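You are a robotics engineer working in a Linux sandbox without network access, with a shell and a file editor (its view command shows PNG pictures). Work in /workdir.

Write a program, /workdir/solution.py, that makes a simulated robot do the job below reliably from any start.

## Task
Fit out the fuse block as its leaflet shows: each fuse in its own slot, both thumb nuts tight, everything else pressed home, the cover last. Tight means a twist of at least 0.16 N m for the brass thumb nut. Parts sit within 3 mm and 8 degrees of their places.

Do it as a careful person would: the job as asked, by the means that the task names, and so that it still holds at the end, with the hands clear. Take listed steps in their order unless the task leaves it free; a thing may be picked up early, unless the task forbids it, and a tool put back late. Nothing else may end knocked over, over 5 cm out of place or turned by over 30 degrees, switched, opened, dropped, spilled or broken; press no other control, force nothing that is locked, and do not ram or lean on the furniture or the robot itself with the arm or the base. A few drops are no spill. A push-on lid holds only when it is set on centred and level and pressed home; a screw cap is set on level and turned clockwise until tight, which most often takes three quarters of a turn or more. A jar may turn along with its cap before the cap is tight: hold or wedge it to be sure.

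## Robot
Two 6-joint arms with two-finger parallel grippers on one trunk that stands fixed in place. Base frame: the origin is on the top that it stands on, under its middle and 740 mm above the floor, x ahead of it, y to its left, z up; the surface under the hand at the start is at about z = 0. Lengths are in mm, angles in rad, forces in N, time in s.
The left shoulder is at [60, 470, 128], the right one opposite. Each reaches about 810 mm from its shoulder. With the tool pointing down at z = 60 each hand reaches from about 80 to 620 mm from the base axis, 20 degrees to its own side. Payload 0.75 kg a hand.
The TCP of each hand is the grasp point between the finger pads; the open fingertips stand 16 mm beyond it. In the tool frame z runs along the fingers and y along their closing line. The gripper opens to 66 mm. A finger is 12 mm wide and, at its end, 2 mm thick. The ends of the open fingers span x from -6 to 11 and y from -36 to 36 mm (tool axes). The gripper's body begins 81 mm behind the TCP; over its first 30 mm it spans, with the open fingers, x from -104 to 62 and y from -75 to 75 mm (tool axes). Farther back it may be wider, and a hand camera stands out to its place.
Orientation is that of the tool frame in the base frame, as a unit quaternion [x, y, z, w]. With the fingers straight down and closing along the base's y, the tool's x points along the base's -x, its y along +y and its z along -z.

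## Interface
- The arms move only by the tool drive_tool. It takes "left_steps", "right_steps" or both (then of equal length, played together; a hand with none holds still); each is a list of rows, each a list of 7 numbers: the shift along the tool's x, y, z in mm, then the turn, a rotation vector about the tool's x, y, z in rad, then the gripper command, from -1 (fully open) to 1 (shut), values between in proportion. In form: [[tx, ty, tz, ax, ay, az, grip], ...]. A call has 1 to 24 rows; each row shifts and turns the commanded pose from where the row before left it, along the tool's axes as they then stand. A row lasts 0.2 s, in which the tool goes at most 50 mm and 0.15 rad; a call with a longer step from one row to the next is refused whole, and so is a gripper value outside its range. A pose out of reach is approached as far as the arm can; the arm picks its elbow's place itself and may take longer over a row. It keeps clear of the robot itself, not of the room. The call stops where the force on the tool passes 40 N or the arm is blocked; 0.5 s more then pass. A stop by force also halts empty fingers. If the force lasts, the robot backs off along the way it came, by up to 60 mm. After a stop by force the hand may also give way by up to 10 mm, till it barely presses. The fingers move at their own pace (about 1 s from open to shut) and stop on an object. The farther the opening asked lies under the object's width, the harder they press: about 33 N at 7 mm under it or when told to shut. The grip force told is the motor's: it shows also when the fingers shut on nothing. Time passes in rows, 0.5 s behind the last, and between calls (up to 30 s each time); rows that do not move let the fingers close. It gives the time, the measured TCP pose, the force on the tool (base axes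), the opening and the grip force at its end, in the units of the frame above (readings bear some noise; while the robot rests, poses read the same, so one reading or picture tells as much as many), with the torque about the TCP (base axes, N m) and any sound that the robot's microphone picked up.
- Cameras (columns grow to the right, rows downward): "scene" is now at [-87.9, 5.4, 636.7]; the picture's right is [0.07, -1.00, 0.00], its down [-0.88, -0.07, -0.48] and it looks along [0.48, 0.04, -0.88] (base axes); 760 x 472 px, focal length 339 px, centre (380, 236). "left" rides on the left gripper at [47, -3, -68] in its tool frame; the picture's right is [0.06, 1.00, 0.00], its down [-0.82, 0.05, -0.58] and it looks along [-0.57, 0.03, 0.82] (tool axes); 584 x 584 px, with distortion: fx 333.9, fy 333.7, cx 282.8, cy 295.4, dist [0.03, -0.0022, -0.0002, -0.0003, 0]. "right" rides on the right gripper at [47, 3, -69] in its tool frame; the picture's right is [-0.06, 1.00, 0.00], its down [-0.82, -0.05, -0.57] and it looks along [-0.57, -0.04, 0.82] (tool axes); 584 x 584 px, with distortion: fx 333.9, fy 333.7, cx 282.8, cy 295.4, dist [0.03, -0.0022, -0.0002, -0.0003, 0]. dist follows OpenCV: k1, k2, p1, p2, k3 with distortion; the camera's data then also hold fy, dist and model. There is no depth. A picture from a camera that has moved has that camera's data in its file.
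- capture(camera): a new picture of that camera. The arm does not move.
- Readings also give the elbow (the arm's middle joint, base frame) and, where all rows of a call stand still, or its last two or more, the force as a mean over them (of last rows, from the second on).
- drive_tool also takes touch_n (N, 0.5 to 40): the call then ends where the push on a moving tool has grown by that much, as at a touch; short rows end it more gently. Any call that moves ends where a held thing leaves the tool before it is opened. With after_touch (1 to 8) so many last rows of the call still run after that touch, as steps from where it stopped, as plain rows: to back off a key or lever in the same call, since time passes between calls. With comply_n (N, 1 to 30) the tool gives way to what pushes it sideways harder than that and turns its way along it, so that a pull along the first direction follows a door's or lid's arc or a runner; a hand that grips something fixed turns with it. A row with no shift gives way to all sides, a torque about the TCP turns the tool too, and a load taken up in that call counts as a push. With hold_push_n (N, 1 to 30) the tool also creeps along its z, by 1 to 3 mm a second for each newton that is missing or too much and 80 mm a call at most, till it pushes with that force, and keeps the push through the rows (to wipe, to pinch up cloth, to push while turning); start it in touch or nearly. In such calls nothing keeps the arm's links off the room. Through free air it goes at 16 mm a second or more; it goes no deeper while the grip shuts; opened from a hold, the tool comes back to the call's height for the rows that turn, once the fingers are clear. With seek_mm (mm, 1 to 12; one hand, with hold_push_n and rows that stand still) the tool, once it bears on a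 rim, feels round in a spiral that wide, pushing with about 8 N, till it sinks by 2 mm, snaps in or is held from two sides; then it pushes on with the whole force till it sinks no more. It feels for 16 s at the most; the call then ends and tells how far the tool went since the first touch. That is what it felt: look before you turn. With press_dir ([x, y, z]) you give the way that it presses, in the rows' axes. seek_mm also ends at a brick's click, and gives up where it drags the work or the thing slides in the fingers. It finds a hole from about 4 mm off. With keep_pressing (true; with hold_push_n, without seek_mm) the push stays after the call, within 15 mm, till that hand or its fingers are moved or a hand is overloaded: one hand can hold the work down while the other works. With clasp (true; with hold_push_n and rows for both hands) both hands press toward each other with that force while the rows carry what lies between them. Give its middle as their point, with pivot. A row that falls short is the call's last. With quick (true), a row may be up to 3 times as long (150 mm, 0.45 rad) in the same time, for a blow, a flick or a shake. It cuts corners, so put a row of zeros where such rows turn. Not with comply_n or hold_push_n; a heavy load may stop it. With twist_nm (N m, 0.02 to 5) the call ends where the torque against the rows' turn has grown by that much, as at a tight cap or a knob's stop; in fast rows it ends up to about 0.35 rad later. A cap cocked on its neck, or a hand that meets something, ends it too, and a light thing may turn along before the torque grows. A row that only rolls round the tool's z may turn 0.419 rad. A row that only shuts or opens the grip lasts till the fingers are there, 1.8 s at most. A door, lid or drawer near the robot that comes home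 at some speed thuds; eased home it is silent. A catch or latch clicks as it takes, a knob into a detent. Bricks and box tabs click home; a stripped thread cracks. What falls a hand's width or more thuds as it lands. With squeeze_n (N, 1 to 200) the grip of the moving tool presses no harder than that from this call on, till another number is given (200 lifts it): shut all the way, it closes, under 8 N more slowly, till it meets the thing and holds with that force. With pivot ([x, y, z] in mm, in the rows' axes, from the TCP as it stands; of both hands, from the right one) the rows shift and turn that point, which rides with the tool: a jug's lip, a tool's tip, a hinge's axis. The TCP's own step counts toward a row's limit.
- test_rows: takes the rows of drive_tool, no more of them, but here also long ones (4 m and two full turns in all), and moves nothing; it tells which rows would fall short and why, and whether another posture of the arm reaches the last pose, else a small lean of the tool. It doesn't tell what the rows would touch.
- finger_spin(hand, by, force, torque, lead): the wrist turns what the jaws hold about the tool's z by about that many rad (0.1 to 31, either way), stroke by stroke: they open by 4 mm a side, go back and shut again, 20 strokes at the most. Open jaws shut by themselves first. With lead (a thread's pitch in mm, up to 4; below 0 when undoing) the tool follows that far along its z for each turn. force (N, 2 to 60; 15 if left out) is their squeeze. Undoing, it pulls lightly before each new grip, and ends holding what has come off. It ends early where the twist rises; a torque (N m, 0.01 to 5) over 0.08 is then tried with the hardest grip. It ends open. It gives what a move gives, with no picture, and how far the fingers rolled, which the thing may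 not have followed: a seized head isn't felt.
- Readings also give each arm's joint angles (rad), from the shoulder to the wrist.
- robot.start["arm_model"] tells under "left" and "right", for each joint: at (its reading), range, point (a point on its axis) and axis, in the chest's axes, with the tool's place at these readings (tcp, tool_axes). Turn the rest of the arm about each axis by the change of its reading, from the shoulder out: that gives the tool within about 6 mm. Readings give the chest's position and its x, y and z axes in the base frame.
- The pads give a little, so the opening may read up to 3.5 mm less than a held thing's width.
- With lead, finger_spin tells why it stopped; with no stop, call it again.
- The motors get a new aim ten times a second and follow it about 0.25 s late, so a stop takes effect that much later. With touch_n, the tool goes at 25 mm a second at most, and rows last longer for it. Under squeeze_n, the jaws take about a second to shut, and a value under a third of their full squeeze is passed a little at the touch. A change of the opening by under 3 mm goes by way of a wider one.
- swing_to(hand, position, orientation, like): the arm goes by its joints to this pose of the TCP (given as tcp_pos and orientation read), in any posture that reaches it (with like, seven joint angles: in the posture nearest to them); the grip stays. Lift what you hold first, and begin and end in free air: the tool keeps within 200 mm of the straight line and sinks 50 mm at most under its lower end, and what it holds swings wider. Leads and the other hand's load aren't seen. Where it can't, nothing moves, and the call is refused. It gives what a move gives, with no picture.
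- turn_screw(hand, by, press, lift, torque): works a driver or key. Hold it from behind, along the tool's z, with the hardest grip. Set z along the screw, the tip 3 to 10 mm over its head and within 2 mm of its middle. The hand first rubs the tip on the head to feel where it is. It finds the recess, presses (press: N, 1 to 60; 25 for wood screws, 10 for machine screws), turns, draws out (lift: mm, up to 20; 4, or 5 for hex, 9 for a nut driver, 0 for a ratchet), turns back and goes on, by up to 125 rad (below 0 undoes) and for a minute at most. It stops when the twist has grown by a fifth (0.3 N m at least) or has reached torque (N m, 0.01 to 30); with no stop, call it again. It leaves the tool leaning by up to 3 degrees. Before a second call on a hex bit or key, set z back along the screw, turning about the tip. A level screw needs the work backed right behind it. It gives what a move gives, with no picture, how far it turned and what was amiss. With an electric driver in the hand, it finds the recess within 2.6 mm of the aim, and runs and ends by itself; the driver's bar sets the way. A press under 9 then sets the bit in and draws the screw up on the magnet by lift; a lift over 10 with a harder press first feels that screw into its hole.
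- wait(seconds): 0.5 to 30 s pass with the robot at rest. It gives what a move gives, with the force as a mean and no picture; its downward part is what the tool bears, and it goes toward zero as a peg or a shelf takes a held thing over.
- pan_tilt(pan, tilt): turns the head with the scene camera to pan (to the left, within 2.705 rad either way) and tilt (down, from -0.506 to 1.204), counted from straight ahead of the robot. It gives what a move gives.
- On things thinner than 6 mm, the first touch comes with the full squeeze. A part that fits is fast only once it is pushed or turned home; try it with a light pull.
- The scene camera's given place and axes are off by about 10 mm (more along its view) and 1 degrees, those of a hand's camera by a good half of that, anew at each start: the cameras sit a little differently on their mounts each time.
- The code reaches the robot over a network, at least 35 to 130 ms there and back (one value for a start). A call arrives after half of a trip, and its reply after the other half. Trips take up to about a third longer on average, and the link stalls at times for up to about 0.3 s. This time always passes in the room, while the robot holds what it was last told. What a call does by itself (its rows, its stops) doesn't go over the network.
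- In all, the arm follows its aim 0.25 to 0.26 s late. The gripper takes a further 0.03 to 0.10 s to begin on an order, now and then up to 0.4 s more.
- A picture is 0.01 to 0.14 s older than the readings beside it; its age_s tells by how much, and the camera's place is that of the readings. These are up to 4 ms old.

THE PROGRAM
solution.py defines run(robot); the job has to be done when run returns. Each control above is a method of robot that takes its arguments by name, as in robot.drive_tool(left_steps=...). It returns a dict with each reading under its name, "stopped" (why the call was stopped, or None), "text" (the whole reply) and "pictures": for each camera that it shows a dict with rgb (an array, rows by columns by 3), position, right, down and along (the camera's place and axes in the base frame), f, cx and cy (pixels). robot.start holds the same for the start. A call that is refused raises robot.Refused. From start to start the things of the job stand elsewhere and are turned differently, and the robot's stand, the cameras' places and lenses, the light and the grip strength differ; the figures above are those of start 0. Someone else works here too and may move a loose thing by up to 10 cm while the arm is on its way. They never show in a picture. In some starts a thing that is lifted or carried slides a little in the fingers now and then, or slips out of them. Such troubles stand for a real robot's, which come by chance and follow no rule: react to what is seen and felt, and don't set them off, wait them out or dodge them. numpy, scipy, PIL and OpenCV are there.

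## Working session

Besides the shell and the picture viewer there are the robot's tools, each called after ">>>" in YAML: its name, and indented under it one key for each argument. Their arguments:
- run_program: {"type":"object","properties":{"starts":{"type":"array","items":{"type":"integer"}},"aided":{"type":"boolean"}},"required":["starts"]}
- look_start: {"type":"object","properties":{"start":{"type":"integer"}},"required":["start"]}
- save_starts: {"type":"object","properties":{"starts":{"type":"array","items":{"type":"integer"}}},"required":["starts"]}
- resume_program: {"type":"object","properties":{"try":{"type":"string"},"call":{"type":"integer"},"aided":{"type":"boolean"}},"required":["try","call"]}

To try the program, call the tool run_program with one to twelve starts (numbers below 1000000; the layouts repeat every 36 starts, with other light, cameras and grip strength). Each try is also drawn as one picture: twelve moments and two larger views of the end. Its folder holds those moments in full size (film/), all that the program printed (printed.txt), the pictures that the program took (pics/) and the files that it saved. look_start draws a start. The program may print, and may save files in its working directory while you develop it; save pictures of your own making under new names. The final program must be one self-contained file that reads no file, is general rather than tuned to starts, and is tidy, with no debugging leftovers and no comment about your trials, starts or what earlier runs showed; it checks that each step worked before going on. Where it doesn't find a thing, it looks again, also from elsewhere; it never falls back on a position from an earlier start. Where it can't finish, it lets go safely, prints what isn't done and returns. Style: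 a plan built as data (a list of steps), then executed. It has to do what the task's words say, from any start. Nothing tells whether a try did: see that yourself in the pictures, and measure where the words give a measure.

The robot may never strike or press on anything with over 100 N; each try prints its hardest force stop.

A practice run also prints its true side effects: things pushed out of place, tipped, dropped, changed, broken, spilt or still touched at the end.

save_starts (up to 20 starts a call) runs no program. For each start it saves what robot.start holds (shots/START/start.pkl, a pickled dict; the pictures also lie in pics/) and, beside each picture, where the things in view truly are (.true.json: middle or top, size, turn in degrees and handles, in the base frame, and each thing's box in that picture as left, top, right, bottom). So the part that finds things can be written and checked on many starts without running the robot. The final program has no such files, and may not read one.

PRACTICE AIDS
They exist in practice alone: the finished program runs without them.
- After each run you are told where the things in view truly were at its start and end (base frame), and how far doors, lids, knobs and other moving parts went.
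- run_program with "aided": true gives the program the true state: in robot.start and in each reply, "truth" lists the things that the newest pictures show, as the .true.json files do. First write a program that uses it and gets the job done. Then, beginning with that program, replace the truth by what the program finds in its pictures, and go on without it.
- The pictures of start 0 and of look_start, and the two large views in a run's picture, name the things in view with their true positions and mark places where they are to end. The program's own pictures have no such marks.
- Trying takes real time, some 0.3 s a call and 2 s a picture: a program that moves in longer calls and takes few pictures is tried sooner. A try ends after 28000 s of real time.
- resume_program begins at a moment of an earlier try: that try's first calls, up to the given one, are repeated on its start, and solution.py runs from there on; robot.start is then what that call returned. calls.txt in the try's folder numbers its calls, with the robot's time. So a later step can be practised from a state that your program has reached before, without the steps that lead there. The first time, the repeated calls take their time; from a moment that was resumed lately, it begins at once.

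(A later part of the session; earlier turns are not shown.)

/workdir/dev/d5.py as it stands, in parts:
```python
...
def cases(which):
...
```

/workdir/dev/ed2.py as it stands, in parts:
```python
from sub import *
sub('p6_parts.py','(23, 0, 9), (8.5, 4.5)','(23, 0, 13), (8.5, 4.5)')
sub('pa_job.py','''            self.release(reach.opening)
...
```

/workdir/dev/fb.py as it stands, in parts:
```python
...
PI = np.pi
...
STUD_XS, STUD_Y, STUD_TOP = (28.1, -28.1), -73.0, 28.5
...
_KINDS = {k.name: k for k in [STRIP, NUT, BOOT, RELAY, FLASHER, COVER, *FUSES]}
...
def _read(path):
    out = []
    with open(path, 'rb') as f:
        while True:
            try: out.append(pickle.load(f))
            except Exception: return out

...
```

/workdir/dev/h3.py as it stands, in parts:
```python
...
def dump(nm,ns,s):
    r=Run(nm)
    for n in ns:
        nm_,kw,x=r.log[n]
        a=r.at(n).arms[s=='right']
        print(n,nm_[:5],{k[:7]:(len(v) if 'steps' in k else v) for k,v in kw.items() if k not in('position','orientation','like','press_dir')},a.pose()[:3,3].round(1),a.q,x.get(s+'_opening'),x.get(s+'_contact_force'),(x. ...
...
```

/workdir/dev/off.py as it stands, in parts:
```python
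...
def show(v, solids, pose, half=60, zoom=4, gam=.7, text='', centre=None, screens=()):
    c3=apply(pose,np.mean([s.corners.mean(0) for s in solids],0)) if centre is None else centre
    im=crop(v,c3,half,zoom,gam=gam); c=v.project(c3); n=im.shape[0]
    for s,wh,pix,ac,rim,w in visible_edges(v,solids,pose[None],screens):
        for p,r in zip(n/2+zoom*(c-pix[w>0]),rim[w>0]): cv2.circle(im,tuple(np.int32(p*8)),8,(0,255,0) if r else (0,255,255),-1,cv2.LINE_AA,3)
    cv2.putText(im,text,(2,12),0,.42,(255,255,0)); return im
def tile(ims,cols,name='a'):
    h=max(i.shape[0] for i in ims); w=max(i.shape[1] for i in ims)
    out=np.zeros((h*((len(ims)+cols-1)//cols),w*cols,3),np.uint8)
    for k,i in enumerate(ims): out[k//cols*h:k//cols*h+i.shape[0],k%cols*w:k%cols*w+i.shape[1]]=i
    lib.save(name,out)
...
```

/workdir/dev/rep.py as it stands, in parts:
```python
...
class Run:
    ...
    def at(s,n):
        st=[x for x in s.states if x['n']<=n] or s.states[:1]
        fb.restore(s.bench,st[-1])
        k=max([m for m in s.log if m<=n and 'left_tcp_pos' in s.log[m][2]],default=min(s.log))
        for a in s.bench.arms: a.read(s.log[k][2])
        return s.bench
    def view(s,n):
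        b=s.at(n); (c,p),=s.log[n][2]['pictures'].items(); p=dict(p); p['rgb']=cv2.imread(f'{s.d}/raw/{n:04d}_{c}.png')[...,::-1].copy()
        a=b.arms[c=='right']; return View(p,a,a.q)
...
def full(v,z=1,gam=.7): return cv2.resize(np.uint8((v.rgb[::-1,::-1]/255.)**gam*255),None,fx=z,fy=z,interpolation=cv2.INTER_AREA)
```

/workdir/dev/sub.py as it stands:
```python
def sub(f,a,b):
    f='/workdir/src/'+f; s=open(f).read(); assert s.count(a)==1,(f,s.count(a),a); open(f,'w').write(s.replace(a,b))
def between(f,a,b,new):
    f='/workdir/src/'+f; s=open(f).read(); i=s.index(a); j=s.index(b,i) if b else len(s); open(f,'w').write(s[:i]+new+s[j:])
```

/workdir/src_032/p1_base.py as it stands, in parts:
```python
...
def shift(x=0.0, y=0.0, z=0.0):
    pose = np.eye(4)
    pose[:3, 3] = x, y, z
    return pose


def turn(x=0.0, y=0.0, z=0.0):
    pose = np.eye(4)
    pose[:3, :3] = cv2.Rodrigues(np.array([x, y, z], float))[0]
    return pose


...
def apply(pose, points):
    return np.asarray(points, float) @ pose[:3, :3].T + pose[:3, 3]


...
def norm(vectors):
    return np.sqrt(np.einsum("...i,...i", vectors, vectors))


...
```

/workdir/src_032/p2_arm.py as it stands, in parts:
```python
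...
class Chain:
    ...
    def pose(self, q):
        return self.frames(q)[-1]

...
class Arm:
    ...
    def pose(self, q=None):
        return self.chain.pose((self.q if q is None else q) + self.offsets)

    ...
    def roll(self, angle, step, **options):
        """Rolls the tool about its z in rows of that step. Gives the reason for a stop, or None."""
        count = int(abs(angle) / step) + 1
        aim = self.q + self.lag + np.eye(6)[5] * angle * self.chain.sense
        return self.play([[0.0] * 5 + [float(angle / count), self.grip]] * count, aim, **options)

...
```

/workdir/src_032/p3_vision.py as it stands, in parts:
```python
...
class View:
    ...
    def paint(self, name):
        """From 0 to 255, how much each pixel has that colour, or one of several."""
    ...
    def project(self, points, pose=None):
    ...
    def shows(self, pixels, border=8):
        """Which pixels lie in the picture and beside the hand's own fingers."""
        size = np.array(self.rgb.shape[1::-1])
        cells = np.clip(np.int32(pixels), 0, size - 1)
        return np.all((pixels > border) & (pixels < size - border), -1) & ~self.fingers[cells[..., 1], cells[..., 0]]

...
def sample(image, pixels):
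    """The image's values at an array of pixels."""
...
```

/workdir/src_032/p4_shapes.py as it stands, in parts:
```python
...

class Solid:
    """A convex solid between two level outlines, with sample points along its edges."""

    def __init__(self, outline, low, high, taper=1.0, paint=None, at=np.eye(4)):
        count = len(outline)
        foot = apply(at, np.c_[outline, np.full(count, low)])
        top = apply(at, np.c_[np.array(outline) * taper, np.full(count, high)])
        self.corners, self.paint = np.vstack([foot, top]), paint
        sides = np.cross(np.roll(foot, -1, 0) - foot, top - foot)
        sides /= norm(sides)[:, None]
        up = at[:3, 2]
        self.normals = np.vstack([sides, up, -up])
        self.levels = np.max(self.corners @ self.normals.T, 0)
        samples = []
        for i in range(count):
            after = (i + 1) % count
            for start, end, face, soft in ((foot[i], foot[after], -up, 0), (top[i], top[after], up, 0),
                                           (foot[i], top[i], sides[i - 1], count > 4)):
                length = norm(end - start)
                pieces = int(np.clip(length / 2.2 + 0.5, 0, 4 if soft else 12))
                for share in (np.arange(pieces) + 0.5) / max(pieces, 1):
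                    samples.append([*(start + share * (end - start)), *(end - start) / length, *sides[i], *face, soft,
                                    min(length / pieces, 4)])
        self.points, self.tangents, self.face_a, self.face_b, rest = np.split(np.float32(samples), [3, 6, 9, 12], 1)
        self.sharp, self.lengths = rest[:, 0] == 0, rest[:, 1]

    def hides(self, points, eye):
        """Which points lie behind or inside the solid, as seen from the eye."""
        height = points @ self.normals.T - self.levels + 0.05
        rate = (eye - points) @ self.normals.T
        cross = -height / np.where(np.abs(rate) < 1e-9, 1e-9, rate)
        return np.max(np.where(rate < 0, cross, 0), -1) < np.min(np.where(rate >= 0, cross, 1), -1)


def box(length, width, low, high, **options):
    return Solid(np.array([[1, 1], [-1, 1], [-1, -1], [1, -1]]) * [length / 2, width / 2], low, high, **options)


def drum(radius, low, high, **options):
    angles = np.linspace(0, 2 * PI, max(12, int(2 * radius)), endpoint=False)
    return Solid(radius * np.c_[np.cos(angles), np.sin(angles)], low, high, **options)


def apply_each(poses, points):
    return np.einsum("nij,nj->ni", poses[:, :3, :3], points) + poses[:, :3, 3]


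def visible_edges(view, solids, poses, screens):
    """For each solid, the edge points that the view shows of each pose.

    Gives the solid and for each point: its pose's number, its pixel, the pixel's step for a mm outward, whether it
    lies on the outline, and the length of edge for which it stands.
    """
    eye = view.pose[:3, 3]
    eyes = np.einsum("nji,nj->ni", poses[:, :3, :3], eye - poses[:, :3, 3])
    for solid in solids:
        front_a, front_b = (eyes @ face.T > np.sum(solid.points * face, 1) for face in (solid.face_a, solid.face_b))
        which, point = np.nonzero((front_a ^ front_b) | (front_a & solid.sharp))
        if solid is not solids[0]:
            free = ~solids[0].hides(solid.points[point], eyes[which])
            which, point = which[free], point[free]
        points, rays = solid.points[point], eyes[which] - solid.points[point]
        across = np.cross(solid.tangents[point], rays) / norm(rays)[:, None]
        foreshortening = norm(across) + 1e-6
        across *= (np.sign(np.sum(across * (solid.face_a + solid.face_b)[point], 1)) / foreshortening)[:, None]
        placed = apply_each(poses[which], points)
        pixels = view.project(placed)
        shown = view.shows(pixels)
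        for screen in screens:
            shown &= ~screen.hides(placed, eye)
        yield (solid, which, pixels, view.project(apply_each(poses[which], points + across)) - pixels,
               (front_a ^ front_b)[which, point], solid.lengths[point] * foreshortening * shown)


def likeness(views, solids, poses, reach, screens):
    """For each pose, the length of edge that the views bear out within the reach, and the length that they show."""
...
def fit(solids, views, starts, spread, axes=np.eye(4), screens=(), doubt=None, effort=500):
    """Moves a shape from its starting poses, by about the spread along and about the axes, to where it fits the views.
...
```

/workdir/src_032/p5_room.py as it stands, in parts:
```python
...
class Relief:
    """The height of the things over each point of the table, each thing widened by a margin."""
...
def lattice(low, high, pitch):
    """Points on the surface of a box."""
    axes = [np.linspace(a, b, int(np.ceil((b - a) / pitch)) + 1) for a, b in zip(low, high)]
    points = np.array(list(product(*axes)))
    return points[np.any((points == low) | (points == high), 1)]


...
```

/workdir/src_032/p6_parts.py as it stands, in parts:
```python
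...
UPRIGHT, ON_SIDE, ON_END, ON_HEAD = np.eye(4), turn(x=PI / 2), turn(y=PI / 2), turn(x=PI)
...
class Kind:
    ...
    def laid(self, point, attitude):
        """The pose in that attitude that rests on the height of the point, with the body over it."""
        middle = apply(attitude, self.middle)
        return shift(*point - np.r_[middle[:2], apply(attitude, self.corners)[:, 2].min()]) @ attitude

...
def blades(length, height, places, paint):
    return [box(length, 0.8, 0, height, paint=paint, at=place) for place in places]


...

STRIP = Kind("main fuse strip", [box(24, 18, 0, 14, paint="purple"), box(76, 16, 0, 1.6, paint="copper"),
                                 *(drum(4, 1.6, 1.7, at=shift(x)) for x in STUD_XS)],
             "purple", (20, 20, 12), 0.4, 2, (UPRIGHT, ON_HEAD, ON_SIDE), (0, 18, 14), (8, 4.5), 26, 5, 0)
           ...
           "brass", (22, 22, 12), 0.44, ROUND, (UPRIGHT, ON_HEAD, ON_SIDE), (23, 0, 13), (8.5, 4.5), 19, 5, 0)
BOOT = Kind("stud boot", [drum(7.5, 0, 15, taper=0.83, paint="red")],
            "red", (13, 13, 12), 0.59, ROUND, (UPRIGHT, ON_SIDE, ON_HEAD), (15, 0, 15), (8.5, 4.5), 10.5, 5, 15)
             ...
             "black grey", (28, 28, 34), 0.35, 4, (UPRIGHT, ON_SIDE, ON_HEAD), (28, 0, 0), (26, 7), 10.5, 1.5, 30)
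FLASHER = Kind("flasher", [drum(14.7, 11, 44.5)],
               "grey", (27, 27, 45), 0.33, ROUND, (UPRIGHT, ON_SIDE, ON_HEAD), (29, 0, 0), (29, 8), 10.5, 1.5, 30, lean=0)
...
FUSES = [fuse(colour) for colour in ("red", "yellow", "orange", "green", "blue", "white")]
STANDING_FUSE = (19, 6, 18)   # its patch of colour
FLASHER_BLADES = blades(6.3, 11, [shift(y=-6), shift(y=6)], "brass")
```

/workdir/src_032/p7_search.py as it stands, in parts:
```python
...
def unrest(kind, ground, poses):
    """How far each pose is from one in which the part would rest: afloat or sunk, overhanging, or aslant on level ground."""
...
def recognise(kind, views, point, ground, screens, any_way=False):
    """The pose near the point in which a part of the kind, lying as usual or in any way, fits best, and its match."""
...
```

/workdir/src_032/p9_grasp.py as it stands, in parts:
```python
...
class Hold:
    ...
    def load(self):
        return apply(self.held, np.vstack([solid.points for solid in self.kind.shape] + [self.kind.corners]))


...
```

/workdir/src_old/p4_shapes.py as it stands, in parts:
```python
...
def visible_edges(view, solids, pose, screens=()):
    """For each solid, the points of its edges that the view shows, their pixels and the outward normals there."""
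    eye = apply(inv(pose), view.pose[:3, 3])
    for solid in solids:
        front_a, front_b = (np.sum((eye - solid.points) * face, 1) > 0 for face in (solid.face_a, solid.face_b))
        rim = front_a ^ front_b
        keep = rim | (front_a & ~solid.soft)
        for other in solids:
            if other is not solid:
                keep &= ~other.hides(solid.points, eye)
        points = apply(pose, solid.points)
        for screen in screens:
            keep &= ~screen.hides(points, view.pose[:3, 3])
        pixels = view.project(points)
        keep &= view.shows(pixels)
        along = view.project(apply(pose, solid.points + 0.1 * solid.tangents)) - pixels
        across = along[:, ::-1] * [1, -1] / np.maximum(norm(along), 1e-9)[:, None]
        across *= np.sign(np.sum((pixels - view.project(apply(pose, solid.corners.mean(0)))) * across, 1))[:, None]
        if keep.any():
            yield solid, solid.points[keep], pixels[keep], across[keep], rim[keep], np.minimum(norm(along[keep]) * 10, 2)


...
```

View /workdir/view/a.png

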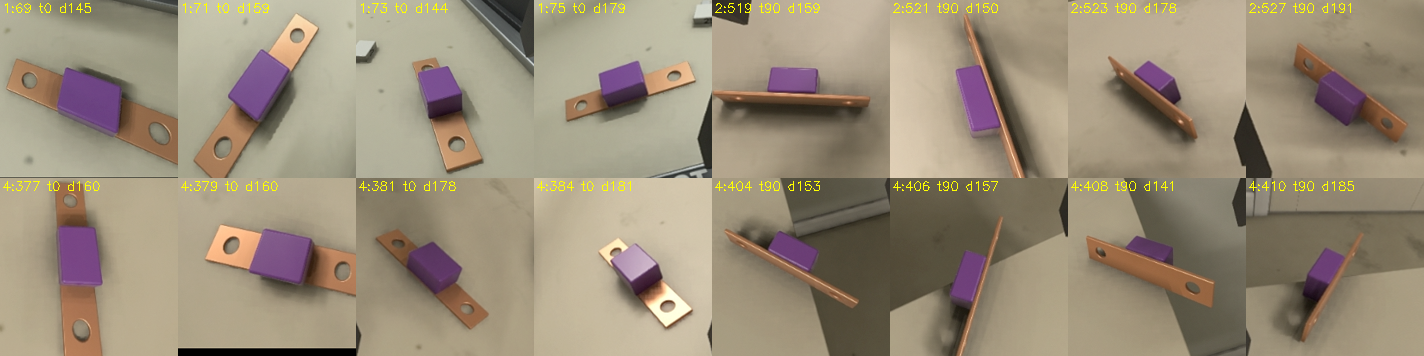

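```bash
cd /workdir/dev && python3 - <<'E'
from sub import *
between('p4_shapes.py','class Solid:','    def hides(self','''class Solid:
    """A convex solid that rises through an outline at some heights and scales, with sample points along its edges."""

    def __init__(self, outline, profile, paint=None, at=np.eye(4)):
        count, up = len(outline), at[:3, 2]
        rings = np.array([apply(at, np.c_[scale * outline, np.full(count, height)]) for height, scale in profile])
        onward, rises = np.roll(rings, -1, 1) - rings, np.diff(rings, axis=0)
        sides = np.cross(onward[:-1], rises)
        faces = np.vstack([np.tile(-up, (1, count, 1)), sides / norm(sides)[..., None], np.tile(up, (1, count, 1))])
        self.corners, self.paint = rings.reshape(-1, 3), paint
        self.normals = np.vstack([*faces[1:-1], up, -up])
        self.levels = np.max(self.corners @ self.normals.T, 0)
        edges = [(rings[k, i], onward[k, i], faces[k, i], faces[k + 1, i], False) for k, i in np.ndindex(len(rings), count)]
        edges += [(rings[k, i], rises[k, i], faces[k + 1, i], faces[k + 1, i - 1], count > 4)
                  for k, i in np.ndindex(len(rises), count)]
        samples = []
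        for start, step, face_a, face_b, soft in edges:
            length = norm(step)
            pieces = int(np.clip(length / 2.2 + 0.5, 0, 4 if soft else 12))
            samples += [[*start + (i + 0.5) / pieces * step, *step / length, *face_a, *face_b, soft, min(length / pieces, 4)]
                        for i in range(pieces)]
        self.points, self.tangents, self.face_a, self.face_b, rest = np.split(np.float32(samples), [3, 6, 9, 12], 1)
        self.sharp, self.lengths = rest[:, 0] == 0, rest[:, 1]

''')
between('p4_shapes.py','def box(','def apply_each','''def box(length, width, low, high, **options):
    outline = np.array([[1, 1], [-1, 1], [-1, -1], [1, -1]]) * [length / 2, width / 2]
    return Solid(outline, [(low, 1), (high, 1)], **options)


def drum(radius, low, high, chamfer=0, **options):
    angles = np.linspace(0, 2 * PI, max(12, int(2 * radius)), endpoint=False)
    profile = [(low, 1), (high - chamfer, 1)] + [(high, 1 - 0.75 * chamfer / radius)] * (chamfer > 0)
    return Solid(radius * np.c_[np.cos(angles), np.sin(angles)], profile, **options)


''')
sub('p4_shapes.py','''        if solid is not solids[0]:
            free = ~solids[0].hides(solid.points[point], eyes[which])
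            which, point = which[free], point[free]
''','''        for other in solids:
            if other is not solid and (other is solids[0] or other.paint):
                free = ~other.hides(solid.points[point], eyes[which])
                which, point = which[free], point[free]
''')
sub('p6_parts.py','[drum(7.5, 0, 15, taper=0.83, paint="red")]','[drum(7.5, 0, 15, chamfer=2.4, paint="red"), drum(2.8, -0.1, 0)]')
sub('p6_parts.py','box(24, 18, 0, 14, paint="purple")','box(24, 18, 1.6, 14, paint="purple")')
sub('p6_parts.py','*(drum(4, 1.6, 1.7, at=shift(x)) for x in STUD_XS)]','*(drum(4, -0.1, 1.7, at=shift(x)) for x in STUD_XS)]')
sub('p6_parts.py','''FLASHER = Kind("flasher", [drum(14.7, 11, 44.5)],''','''FLASHER_BLADES = blades(6.3, 11, [shift(y=-6), shift(y=6)], "brass")
FLASHER = Kind("flasher", [drum(14.7, 14.5, 44.5), drum(14.9, 11, 14.5, paint="black")],''')
sub('p6_parts.py','''STANDING_FUSE = (19, 6, 18)   # its patch of colour
FLASHER_BLADES = blades(6.3, 11, [shift(y=-6), shift(y=6)], "brass")
''','''STANDING_FUSE = (19, 6, 18)   # its patch of colour
''')
E
cd .. && ./build.sh && cd dev && cat > i4.py <<'E'
from rep import *
import sys
# overlay of a polished fit on true cases
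LIE={0:UPRIGHT,90:ON_SIDE,180:ON_HEAD}
def level(kind,views,point,ground,screens,lie,count=48):
    random=np.random.default_rng(0); starts=[]
    for i in range(count):
        spot=point+random.normal(size=3)*2.5
        starts.append(kind.laid(np.r_[spot[:2],ground(spot)],turn(z=2*PI*i/count)@lie))
    return fit(kind.shape,views,starts,[2.5,2.5,1,0,0,0.1],screens=screens,doubt=partial(unrest,kind,ground),effort=600)
ims=[]
for want,cs in (('stud',((4,556),(4,648))),('thumb',((3,508),(5,720))),('main',((2,527),(4,410))),('flasher',((5,307),(5,351),(16,185),(5,393)))):
  for s,last in cs:
    R=Run(f'032_start{s}')
    for ns,kind,point,t in fb._read(R.d+'/cases.pkl'):
        if ns[-1]!=last: continue
        k=fb._KINDS[kind]; vs=[R.view(n) for n in ns]; b=R.at(ns[-1]); g=Relief(b.fixed)
        P,m=level(k,vs,point,g,b.screens,LIE[int(round(t['tilt']/90)*90)])
        for v in vs[-3:]:
            Q,m2=fit(k.shape,[v],P,[.8,.8,0,0,0,0],v.pose,b.screens,effort=100)
            d=norm(v.pose[:3,3]-Q[:3,3]); half=(1.0*k.radius+10+8*(want=='flasher'))*334/d
            ims.append(show(v,k.shape,Q,half,120/half,text=f'{m:.2f} {m2:.2f} z{P[2,3]:.1f}')[:238,:238])
tile(ims,6)
E
time python3 i4.py
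```

```text
real	0m12.523s
user	0m19.698s
sys	0m0.360s
```

View /workdir/view/a.png

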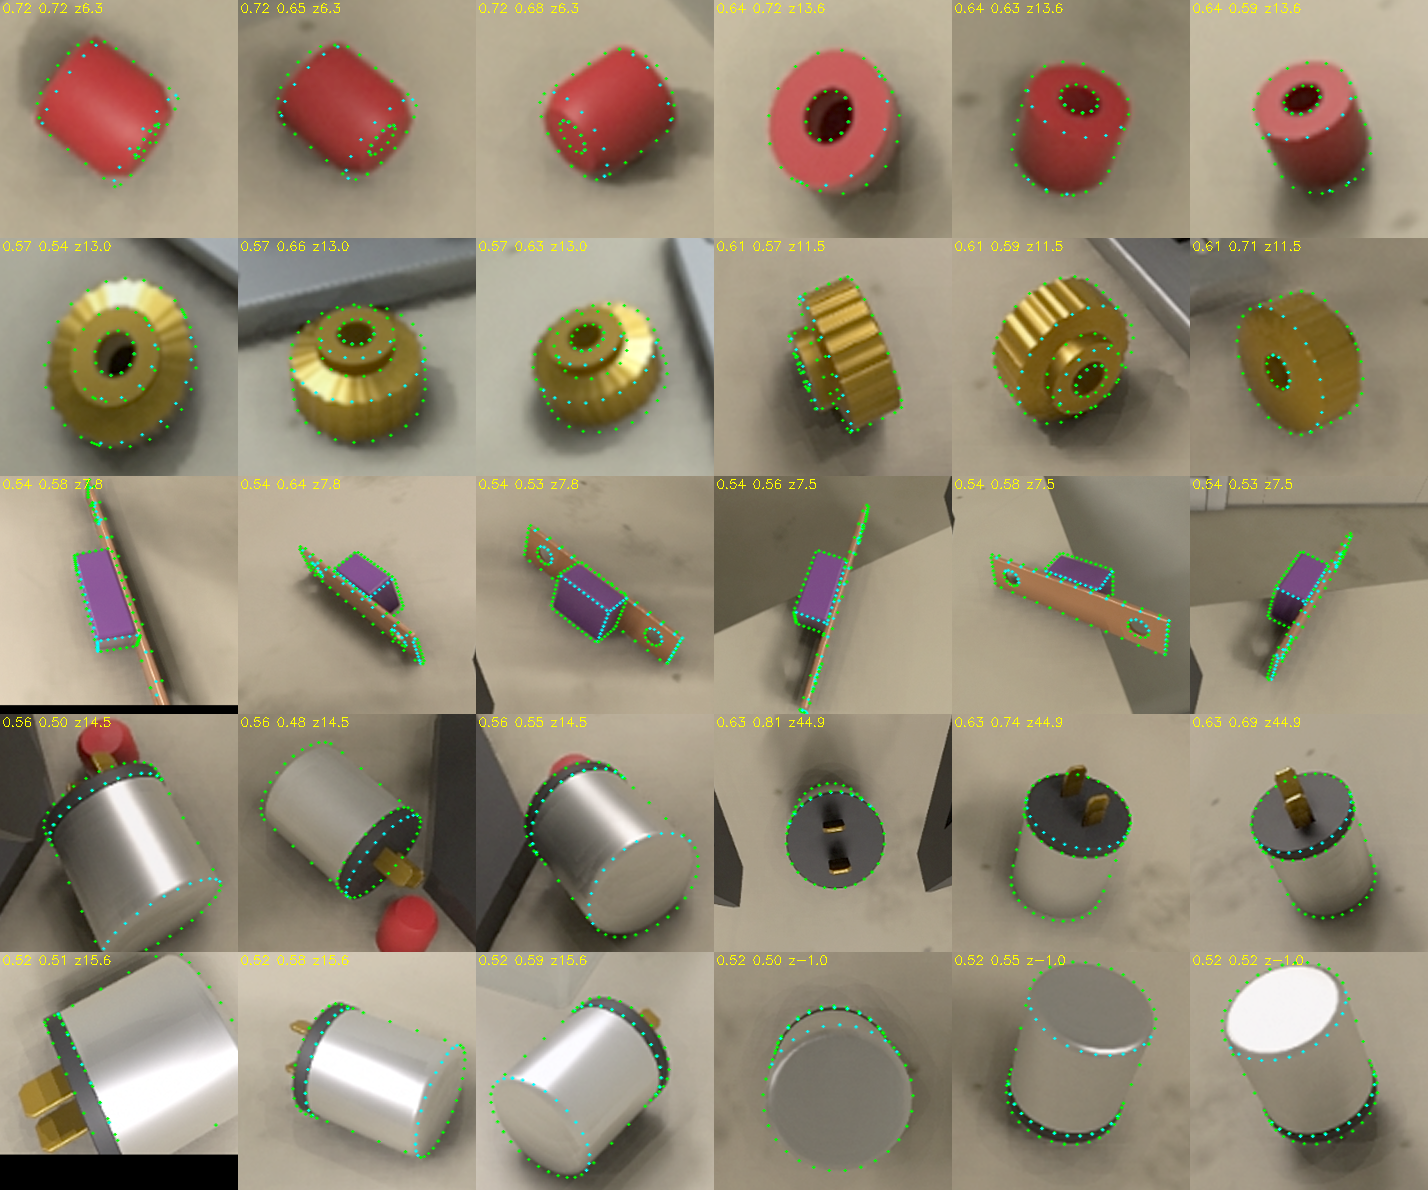

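```bash
cd /workdir/dev && cat > i5.py <<'E'
import os; os.environ['OMP_NUM_THREADS']=os.environ['OPENBLAS_NUM_THREADS']='1'
from rep import *
import sys, time
def level(kind,views,point,ground,screens,lie,count=40):
    random=np.random.default_rng(0); starts=[]
    for i in range(count):
        spot=point+random.normal(size=3)*2.5
        starts.append(kind.laid(np.r_[spot[:2],ground(spot)],turn(z=2*PI*i/count)@lie))
    return fit(kind.shape,views,starts,[2.5,2.5,1,0,0,0.1],screens=screens,doubt=partial(unrest,kind,ground),effort=500)
def polish(kind,views,P,screens):
    b=s=0
    for v in views:
        Q,_=fit(kind.shape,[v],P,[.6,.6,0,0,0,0],v.pose,screens,effort=60)
        x,y=likeness([v],kind.shape,Q[None],0.3,screens); b+=x[0]; s+=y[0]
    return b/(s+10),s
out=[]; random=np.random.default_rng(0)
for s in (1,2,3,4,5,7,14,16)[int(sys.argv[1])::2]:
    R=Run(f'032_start{s}')
    for ns,kind,point,t in fb._read(R.d+'/cases.pkl'):
        if kind=='flasher' and t is None and random.random()>0.35: continue
        if kind=='relay' and t and t['tilt']<10 and random.random()>0.3: continue
        k=fb._KINDS[kind]; vs=[R.view(n) for n in ns]; b=R.at(ns[-1]); g=Relief(b.fixed); t0=time.time()
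        F={}
        for name,lie in (('up',UPRIGHT),('side',ON_SIDE),('head',ON_HEAD)):
            F[name]=level(k,vs,point,g,b.screens,lie)
        P=F['side'][0]; mid=apply(P,k.middle)
        F['rev']=fit(k.shape,vs,shift(*mid)@turn(z=PI)@shift(*-mid)@P,[1.5,1.5,.5,0,0,.1],screens=b.screens,doubt=partial(unrest,k,g),effort=200)
        F['any']=recognise(k,vs,point,g,b.screens,any_way=True)
        out.append((s,ns,kind,point,t,{n:(P,m,*polish(k,vs,P,b.screens),unrest(k,g,P[None])[0]) for n,(P,m) in F.items()},time.time()-t0))
pickle.dump(out,open(f'i5_{sys.argv[1]}.pkl','wb'))
E
(python3 i5.py 0 & python3 i5.py 1; wait) 2>&1 | tail -5
cat > i6.py <<'E'
from rep import *
out=sum([pickle.load(open(f'i5_{k}.pkl','rb')) for k in (0,1)],[])
for want in sys.argv[1:]:
  rows=[o for o in out if o[2].startswith(want)]
  for s,ns,kind,point,t,F,dt in sorted(rows,key=lambda o:(-1 if o[4] is None else round(o[4]['tilt']/90),len(o[1]))):
    if t is None and max(f[2] for f in F.values())<0.36: continue
    best=max(('up','side','rev','head'),key=lambda n:F[n][2]); 
    ok=t and {0:('up',),1:('side','rev'),2:('head',)}[round(t['tilt']/90)]
    second=max(F[n][2] for n in ('up','side','rev','head') if n!=best)
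    if t and best in ok and F[best][2]-second>0.06 and F[best][2]>0.5: print('.',end=''); continue
    print(f"\n{want[:4]} {s}:{ns[-1]} v{len(ns)} t{t and t['tilt']}",' '.join(f"{n} {f[1]:.2f}/{f[2]:.2f}" for n,f in F.items()),'anytilt %.0f'%np.degrees(np.arccos(F['any'][0][2,2])),best,'z%d'%point[2],'' if not t or best in ok else 'WRONG',end='')
  print()
E
python3 i6.py main thumb stud relay flasher | sed 's/0\././g'
```

```text
Still running in the background as job /tmp/bash_jobs.1000/b9e2b529a8e4 (pid 9375).
```

```bash
J=/tmp/bash_jobs.1000/b9e2b529a8e4; cat $J/rc 2>/dev/null; cat $J/stdout $J/stderr | cut -c1-200; ps aux | grep i5.py | head -3
```

```text
0
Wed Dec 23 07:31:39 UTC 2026
..............................

thum 3:555 v2 tNone up .34/.34 side .41/.41 head .35/.36 rev .37/.38 any .43/.43 anytilt 92 side z0 
thum 16:361 v2 tNone up .26/.27 side .36/.42 head .29/.29 rev .36/.48 any .41/.47 anytilt 93 rev z0 ....
thum 3:455 v2 t0 up .51/.55 side .39/.40 head .43/.52 rev .39/.40 any .53/.55 anytilt 2 up z0 .....
thum 14:49 v2 t0 up .60/.60 side .43/.44 head .52/.55 rev .41/.41 any .60/.61 anytilt 0 up z0 
thum 14:74 v2 t0 up .56/.59 side .41/.41 head .46/.54 rev .38/.40 any .56/.59 anytilt 1 up z0 .
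thum 14:606 v2 t0 up .60/.61 side .42/.43 head .51/.60 rev .38/.39 any .62/.64 anytilt 1 up z0 ..
thum 4:477 v2 t0 up .57/.58 side .42/.43 head .51/.52 rev .35/.36 any .52/.54 anytilt 179 up z0 ..
thum 7:155 v2 t0 up .56/.60 side .40/.40 head .46/.56 rev .38/.39 any .55/.60 anytilt 0 up z0 ..............
thum 5:738 v1 t90 up .39/.39 side .60/.60 head .36/.36 rev .56/.56 any .62/.62 anytilt 90 side z0 .
thum 3:575 v2 t90 up .36/.37 side .54/.55 head .40/.40 rev .49/.49 any .63/.63 anytilt 94 side z0 
thum 3:597 v2 t90 up .35/.38 side .54/.54 head .38/.39 rev .47/.50 any .63/.63 anytilt 94 side z0 .
thum 3:643 v2 t90 up .36/.36 side .56/.56 head .38/.39 rev .49/.50 any .63/.63 anytilt 95 side z0 
thum 5:716 v2 t90 up .39/.40 side .58/.59 head .39/.41 rev .54/.56 any .62/.64 anytilt 88 side z0 
thum 5:743 v3 t90 up .42/.45 side .67/.67 head .36/.41 rev .62/.63 any .70/.70 anytilt 93 side z0 ..
thum 3:601 v4 t90 up .38/.43 side .60/.60 head .39/.44 rev .53/.55 any .62/.62 anytilt 91 side z0 
thum 3:627 v4 t90 up .38/.42 side .60/.62 head .39/.43 rev .53/.57 any .62/.65 anytilt 91 side z0 
thum 3:647 v4 t90 up .38/.41 side .60/.62 head .38/.42 rev .52/.56 any .62/.64 anytilt 91 side z0 
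thum 5:720 v4 t90 up .37/.43 side .61/.64 head .35/.41 rev .55/.60 any .64/.66 anytilt 92 side z0 
thum 3:504 v2 t180 up .48/.54 side .38/.39 head .50/.54 rev .35/.37 any .50/.55 anytilt 180 head z0 
thum 3:531 v2 t180 up .53/.55 side .38/.41 head .55/.56 rev .37/.38 any .55/.55 anytilt 180 head z0 
thum 3:508 v4 t180 up .55/.63 side .41/.44 head .57/.62 rev .40/.42 any .57/.63 anytilt 179 up z0 WRONG

stud 1:204 v2 tNone up .41/.42 side .43/.47 head .32/.36 rev .43/.45 any .51/.52 anytilt 90 side z0 
stud 14:134 v2 tNone up .35/.36 side .41/.46 head .31/.32 rev .39/.40 any .47/.47 anytilt 91 side z0 
stud 14:214 v2 tNone up .35/.36 side .45/.47 head .32/.33 rev .37/.39 any .47/.48 anytilt 92 side z0 
stud 2:124 v2 tNone up .35/.36 side .46/.47 head .34/.35 rev .45/.45 any .49/.49 anytilt 91 side z0 
stud 2:638 v2 tNone up .38/.39 side .49/.49 head .32/.34 rev .40/.44 any .51/.51 anytilt 90 side z0 
stud 2:678 v2 tNone up .33/.33 side .32/.34 head .35/.35 rev .30/.31 any .36/.37 anytilt 90 head z40 
stud 2:710 v2 tNone up .39/.40 side .47/.49 head .31/.33 rev .44/.46 any .49/.50 anytilt 90 side z0 
stud 4:677 v2 tNone up .37/.38 side .44/.45 head .32/.35 rev .40/.48 any .54/.54 anytilt 93 rev z0 
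stud 7:578 v2 tNone up .39/.40 side .48/.49 head .35/.36 rev .47/.48 any .48/.48 anytilt 90 side z0 
stud 7:652 v2 tNone up .38/.38 side .46/.47 head .37/.37 rev .44/.45 any .47/.49 anytilt 90 side z0 
stud 16:441 v2 tNone up .39/.40 side .46/.47 head .36/.36 rev .45/.46 any .47/.47 anytilt 90 side z0 
stud 16:479 v2 tNone up .32/.33 side .36/.39 head .38/.39 rev .36/.46 any .41/.43 anytilt 104 rev z40 
stud 16:514 v2 tNone up .39/.40 side .44/.46 head .35/.36 rev .40/.43 any .47/.47 anytilt 90 side z0 .........................................
stud 4:667 v1 t90 up .60/.60 side .66/.66 head .54/.54 rev .57/.57 any .72/.72 anytilt 89 side z0 
stud 1:199 v2 t90 up .59/.62 side .63/.67 head .56/.58 rev .56/.59 any .65/.68 anytilt 90 side z0 .
stud 14:143 v2 t87 up .55/.57 side .65/.66 head .52/.52 rev .61/.62 any .70/.71 anytilt 92 side z0 
stud 14:201 v2 t87 up .53/.56 side .65/.65 head .51/.52 rev .62/.62 any .71/.71 anytilt 93 side z0 
stud 2:119 v2 t90 up .58/.59 side .68/.69 head .55/.55 rev .64/.64 any .70/.71 anytilt 90 side z0 
stud 2:604 v2 t90 up .59/.60 side .65/.68 head .55/.57 rev .61/.62 any .67/.69 anytilt 90 side z0 
stud 2:633 v2 t90 up .60/.60 side .66/.68 head .55/.57 rev .62/.63 any .68/.70 anytilt 90 side z0 .
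stud 2:705 v2 t90 up .53/.55 side .65/.66 head .49/.50 rev .60/.61 any .70/.72 anytilt 89 side z0 ........
stud 7:647 v2 t90 up .55/.55 side .62/.65 head .51/.52 rev .59/.60 any .69/.71 anytilt 92 side z0 ..
stud 2:720 v4 t90 up .59/.62 side .67/.69 head .54/.58 rev .57/.63 any .69/.70 anytilt 91 side z0 
stud 4:556 v4 t90 up .50/.53 side .73/.74 head .46/.50 rev .77/.79 any .73/.74 anytilt 89 rev z0 
stud 7:567 v4 t90 up .52/.58 side .63/.69 head .50/.56 rev .53/.65 any .64/.70 anytilt 90 side z0 ....
stud 4:648 v4 t180 up .58/.69 side .44/.49 head .64/.75 rev .42/.48 any .66/.74 anytilt 178 head z0 
stud 16:401 v4 t180 up .54/.66 side .43/.46 head .59/.72 rev .42/.48 any .59/.73 anytilt 179 head z0 
stud 16:436 v4 t180 up .54/.67 side .43/.47 head .59/.73 rev .40/.48 any .60/.73 anytilt 179 head z0 .
..
rela 14:240 v2 t0 up .66/.67 side .33/.33 head .42/.61 rev .29/.39 any .68/.68 anytilt 2 up z0 .
rela 2:185 v2 t0 up .49/.49 side .37/.39 head .41/.41 rev .34/.35 any .46/.47 anytilt 176 up z0 .
rela 1:314 v3 t0 up .54/.57 side .42/.53 head .40/.48 rev .42/.51 any .55/.58 anytilt 2 up z0 .
rela 14:244 v4 t0 up .57/.60 side .29/.38 head .37/.55 rev .28/.40 any .60/.62 anytilt 2 up z0 
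rela 2:189 v4 t0 up .47/.49 side .33/.40 head .36/.42 rev .29/.34 any .48/.49 anytilt 2 up z0 ..
rela 1:266 v2 t90 up .49/.53 side .57/.57 head .41/.41 rev .42/.44 any .60/.61 anytilt 93 side z0 ......

flas 1:605 v1 tNone up .33/.33 side .48/.48 head .39/.39 rev .37/.37 any .46/.46 anytilt 90 side z0 
flas 1:476 v2 tNone up .30/.33 side .37/.38 head .31/.31 rev .26/.27 any .42/.42 anytilt 91 side z40 
flas 1:490 v2 tNone up .29/.31 side .33/.38 head .28/.29 rev .27/.27 any .37/.38 anytilt 20 side z40 
flas 1:502 v2 tNone up .27/.31 side .30/.33 head .20/.20 rev .24/.25 any .38/.39 anytilt 99 side z8 
flas 1:511 v2 tNone up .34/.35 side .33/.35 head .28/.28 rev .38/.38 any .37/.38 anytilt 92 rev z40 
flas 1:756 v2 tNone up .31/.34 side .44/.45 head .25/.25 rev .42/.42 any .50/.51 anytilt 88 side z8 
flas 1:776 v2 tNone up .34/.40 side .43/.44 head .29/.31 rev .37/.42 any .40/.40 anytilt 12 side z17 
flas 1:816 v2 tNone up .26/.28 side .38/.38 head .21/.22 rev .22/.24 any .44/.49 anytilt 87 side z40 
flas 1:820 v2 tNone up .29/.33 side .40/.40 head .25/.26 rev .33/.39 any .40/.42 anytilt 52 side z8 
flas 1:833 v2 tNone up .16/.17 side .23/.25 head .13/.14 rev .31/.45 any .29/.31 anytilt 91 rev z8 
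flas 1:864 v2 tNone up .35/.35 side .46/.51 head .22/.23 rev .31/.37 any .48/.52 anytilt 89 side z40 
flas 1:872 v2 tNone up .31/.31 side .44/.44 head .24/.26 rev .40/.43 any .49/.49 anytilt 89 side z8 
flas 1:884 v2 tNone up .22/.22 side .35/.38 head .24/.26 rev .27/.28 any .35/.39 anytilt 105 side z40 
flas 3:301 v2 tNone up .34/.34 side .50/.52 head .26/.26 rev .41/.42 any .52/.54 anytilt 90 side z8 
flas 5:127 v2 tNone up .30/.31 side .34/.35 head .24/.24 rev .38/.41 any .37/.38 anytilt 34 rev z8 
flas 5:196 v2 tNone up .28/.29 side .35/.36 head .27/.27 rev .27/.27 any .37/.37 anytilt 29 side z40 
flas 5:205 v2 tNone up .34/.34 side .40/.42 head .26/.27 rev .36/.42 any .42/.43 anytilt 12 rev z17 
flas 5:266 v2 tNone up .29/.32 side .34/.35 head .33/.37 rev .26/.27 any .36/.37 anytilt 45 head z0 
flas 14:374 v2 tNone up .30/.31 side .37/.38 head .26/.28 rev .41/.42 any .37/.38 anytilt 22 rev z8 
flas 14:447 v2 tNone up .20/.20 side .23/.24 head .17/.17 rev .24/.25 any .34/.37 anytilt 107 rev z8 
flas 2:268 v2 tNone up .29/.32 side .27/.28 head .18/.19 rev .33/.37 any .39/.40 anytilt 82 rev z8 
flas 2:314 v2 tNone up .27/.28 side .30/.32 head .21/.22 rev .26/.27 any .38/.42 anytilt 84 side z40 
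flas 2:385 v2 tNone up .38/.40 side .37/.37 head .29/.29 rev .31/.31 any .43/.43 anytilt 20 up z8 
flas 2:398 v2 tNone up .30/.30 side .38/.38 head .25/.25 rev .38/.38 any .49/.55 anytilt 85 rev z8 
flas 2:468 v2 tNone up .29/.34 side .32/.32 head .19/.19 rev .23/.25 any .35/.37 anytilt 86 up z8 
flas 4:154 v2 tNone up .23/.24 side .26/.28 head .16/.18 rev .21/.24 any .35/.36 anytilt 82 side z8 
flas 4:200 v2 tNone up .34/.35 side .41/.41 head .36/.36 rev .30/.31 any .41/.42 anytilt 89 side z0 
flas 4:210 v2 tNone up .31/.35 side .38/.39 head .28/.28 rev .25/.27 any .35/.36 anytilt 14 side z40 
flas 4:264 v2 tNone up .30/.30 side .36/.36 head .27/.31 rev .30/.31 any .40/.41 anytilt 88 side z40 
flas 4:290 v2 tNone up .29/.30 side .43/.43 head .36/.36 rev .33/.34 any .42/.44 anytilt 91 side z40 
flas 4:328 v2 tNone up .32/.33 side .36/.36 head .30/.31 rev .23/.24 any .39/.40 anytilt 108 side z40 
flas 4:347 v2 tNone up .34/.34 side .36/.36 head .29/.32 rev .33/.33 any .40/.41 anytilt 93 side z40 
flas 3:323 v4 tNone up .29/.31 side .33/.38 head .26/.28 rev .36/.40 any .34/.39 anytilt 103 rev z8 
flas 5:158 v4 tNone up .34/.38 side .33/.35 head .31/.33 rev .31/.32 any .36/.38 anytilt 3 up z0 
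flas 5:257 v4 tNone up .21/.22 side .30/.34 head .21/.22 rev .28/.29 any .34/.38 anytilt 96 side z40 
flas 14:508 v4 tNone up .28/.29 side .37/.42 head .24/.28 rev .33/.35 any .38/.44 anytilt 89 side z8 
flas 2:402 v4 tNone up .24/.28 side .33/.34 head .22/.22 rev .36/.37 any .37/.42 anytilt 82 rev z8 
flas 4:163 v4 tNone up .33/.36 side .33/.37 head .32/.33 rev .32/.36 any .40/.40 anytilt 8 side z0 
flas 4:294 v4 tNone up .28/.30 side .34/.38 head .28/.29 rev .27/.29 any .35/.37 anytilt 88 side z40 ...
flas 2:228 v1 t0 up .43/.43 side .26/.26 head .27/.27 rev .26/.26 any .42/.43 anytilt 0 up z0 
flas 4:129 v1 t0 up .49/.49 side .26/.26 head .27/.27 rev .22/.22 any .52/.52 anytilt 0 up z0 .
flas 16:201 v1 t0 up .46/.46 side .30/.30 head .26/.26 rev .20/.21 any .47/.47 anytilt 0 up z0 .
flas 3:179 v2 t0 up .45/.46 side .29/.29 head .25/.26 rev .20/.21 any .46/.46 anytilt 1 up z0 .
flas 14:330 v2 t0 up .47/.47 side .22/.22 head .22/.29 rev .20/.21 any .47/.48 anytilt 1 up z0 
flas 2:212 v2 t0 up .47/.48 side .29/.30 head .20/.21 rev .22/.23 any .48/.49 anytilt 0 up z0 .
flas 7:289 v2 t0 up .47/.48 side .23/.23 head .26/.26 rev .21/.22 any .48/.49 anytilt 0 up z0 
flas 16:151 v2 t0 up .49/.49 side .20/.20 head .20/.28 rev .20/.20 any .49/.50 anytilt 0 up z0 ......
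flas 7:461 v2 t91 up .35/.35 side .45/.46 head .22/.23 rev .35/.35 any .45/.46 anytilt 90 side z0 ........
agent     9413  0.0  0.0   4320  2644 ?        S    07:37   0:00 grep i5.py
```

```bash
cd /workdir/dev && cat > i7.py <<'E'
from rep import *
out=sum([pickle.load(open(f'i5_{k}.pkl','rb')) for k in (0,1)],[]); R={}; rows=[]
for s,ns,kind,point,t,F,dt in out:
    if s not in R: R={s:Run(f'032_start{s}')}
    r=R[s]; vs=[r.view(n) for n in ns]; b=r.at(ns[-1]); k=fb._KINDS[kind]
    G={}
    for n,(P,m,*_) in F.items():
        x,y=likeness(vs,k.shape,P[None],0.3,b.screens)
        pts=apply(P,lattice([-6,-6,2],[6,6,8],3))
        G[n]=(P,x[0],y[0],_[-1],max(np.mean(sample(v.paint('brass'),v.project(pts))*v.shows(v.project(pts))) for v in vs)/255)
    rows.append((s,ns,kind,point,t,G))
pickle.dump(rows,open('i7.pkl','wb'))
E
python3 i7.py; cat > i8.py <<'E'
from rep import *
rows=pickle.load(open('i7.pkl','rb'))
for beta in (.27,.35,.42):
  print('beta',beta)
  for want in ('main','thumb','stud','relay','flasher'):
    M={}
    for s,ns,kind,point,t,G in rows:
        if not kind.startswith(want) or t is None: continue
        sc={n:(g[1]-beta*g[2]-g[3])/len(ns) for n,g in G.items()}; sc['side']=max(sc['side'],sc['rev'])
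        tr=('up','side','head')[round(t['tilt']/90)]
        M.setdefault((tr,'steep' if len(ns)<3 else 'obl'),[]).append(sc[tr]-max(sc[n] for n in ('up','side','head') if n!=tr))
    print(' ',want,' '.join(f"{a}/{b}:{min(v):.1f}({np.median(v):.0f})" for (a,b),v in sorted(M.items())))
print('flasher brass')
for lab,sel in (('true',lambda t:t and t['tilt']>45),('false',lambda t:t is None)):
    L=[]
    for s,ns,kind,point,t,G in rows:
        if kind=='flasher' and sel(t):
            for n,g in G.items():
                m=g[1]/(g[2]+10)
                if n!='up' and m>0.38 and (lab=='false' or n==max(G,key=lambda n:G[n][1]-.35*G[n][2])): L.append((round(g[4],2),round(m,2),f'{s}:{ns[-1]}'))
    print(lab,[(float(a),float(b),c) for a,b,c in sorted(L,reverse=lab=='false')[:12]])
print('z of true-lie fits')
for want in ('main','thumb','stud','relay','flasher'):
    k=next(v for n,v in fb._KINDS.items() if n.startswith(want))
    for o in (0,1):
        z=[apply(G[('up','side','head')[round(t['tilt']/90)]][0],k.corners)[:,2].min() for s,ns,kind,point,t,G in rows if kind==k.name and t and (len(ns)>2)==o]
        print(want,o,np.percentile(z,[0,10,50,90,100]).round(1),end=' ')
    print()
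E
python3 i8.py
```

```text
beta 0.27
  main side/obl:43.2(50) side/steep:58.9(64) up/obl:48.9(53) up/steep:33.3(55)
  thumb head/obl:12.1(12) head/steep:8.9(10) side/obl:21.9(23) side/steep:13.0(17) up/obl:-0.7(3) up/steep:-2.9(3)
  stud head/obl:3.8(4) head/steep:5.6(7) side/obl:5.3(19) side/steep:1.7(8) up/obl:3.5(7) up/steep:8.6(12)
  relay head/obl:25.4(25) head/steep:29.4(29) side/obl:33.5(52) side/steep:17.0(33) up/obl:11.4(14) up/steep:8.8(21)
  flasher head/obl:42.4(42) head/steep:63.4(63) side/obl:23.8(35) side/steep:12.7(34) up/obl:34.0(36) up/steep:17.7(28)
beta 0.35
  main side/obl:42.3(50) side/steep:60.4(64) up/obl:47.6(51) up/steep:32.4(55)
  thumb head/obl:9.8(10) head/steep:6.5(7) side/obl:23.5(25) side/steep:15.1(20) up/obl:1.7(5) up/steep:-0.7(6)
  stud head/obl:3.9(5) head/steep:5.9(8) side/obl:5.5(20) side/steep:2.0(9) up/obl:3.7(7) up/steep:8.1(11)
  relay head/obl:22.1(22) head/steep:27.6(28) side/obl:35.4(51) side/steep:17.7(28) up/obl:16.5(20) up/steep:13.5(25)
  flasher head/obl:41.5(41) head/steep:62.3(62) side/obl:24.0(36) side/steep:11.8(34) up/obl:34.2(35) up/steep:19.0(28)
beta 0.42
  main side/obl:41.4(50) side/steep:61.6(64) up/obl:46.4(50) up/steep:31.6(54)
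  thumb head/obl:7.7(8) head/steep:4.3(5) side/obl:24.3(25) side/steep:16.9(21) up/obl:3.7(7) up/steep:1.3(8)
  stud head/obl:4.1(5) head/steep:6.3(8) side/obl:5.7(20) side/steep:2.2(9) up/obl:3.8(7) up/steep:7.7(11)
  relay head/obl:19.2(19) head/steep:26.1(26) side/obl:37.1(51) side/steep:18.4(24) up/obl:20.9(25) up/steep:17.6(29)
  flasher head/obl:40.6(41) head/steep:61.2(61) side/obl:24.2(37) side/steep:11.0(34) up/obl:33.9(34) up/steep:19.3(29)
flasher brass
true [(0.06, 0.83, '5:346'), (0.33, 0.45, '7:461'), (0.38, 0.64, '5:351'), (0.41, 0.66, '5:323'), (0.43, 0.63, '5:328'), (0.43, 0.68, '5:367'), (0.54, 0.59, '5:372'), (0.57, 0.57, '5:307'), (0.57, 0.59, '5:301'), (0.65, 0.49, '7:466'), (0.65, 0.56, '16:185'), (0.69, 0.63, '16:181')]
false [(0.06, 0.4, '4:163'), (0.03, 0.39, '1:605'), (0.0, 0.52, '3:301'), (0.0, 0.5, '3:301'), (0.0, 0.5, '1:756'), (0.0, 0.49, '2:398'), (0.0, 0.49, '1:872'), (0.0, 0.48, '1:864'), (0.0, 0.48, '1:605'), (0.0, 0.46, '1:864'), (0.0, 0.46, '1:605'), (0.0, 0.44, '1:872')]
z of true-lie fits
main 0 [-2.4 -2.2 -0.8  0.6  0.7] main 1 [-1.5 -1.5 -0.9 -0.2  0.1] 
thumb 0 [-2.4 -1.5 -0.8  0.3  1.8] thumb 1 [-1.8 -1.4 -0.9 -0.2  0.7] 
stud 0 [-3.  -2.  -1.   0.9  1.5] stud 1 [-2.6 -1.5 -0.7  0.7  1.5] 
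relay 0 [-2.6 -2.2 -1.2  0.1  0.2] relay 1 [-2.1 -1.4 -0.8 -0.5 -0.1] 
flasher 0 [-2.6 -2.3 -1.2  0.7  1.6] flasher 1 [-1.4 -1.1 -0.4  0.6  0.6] 
```

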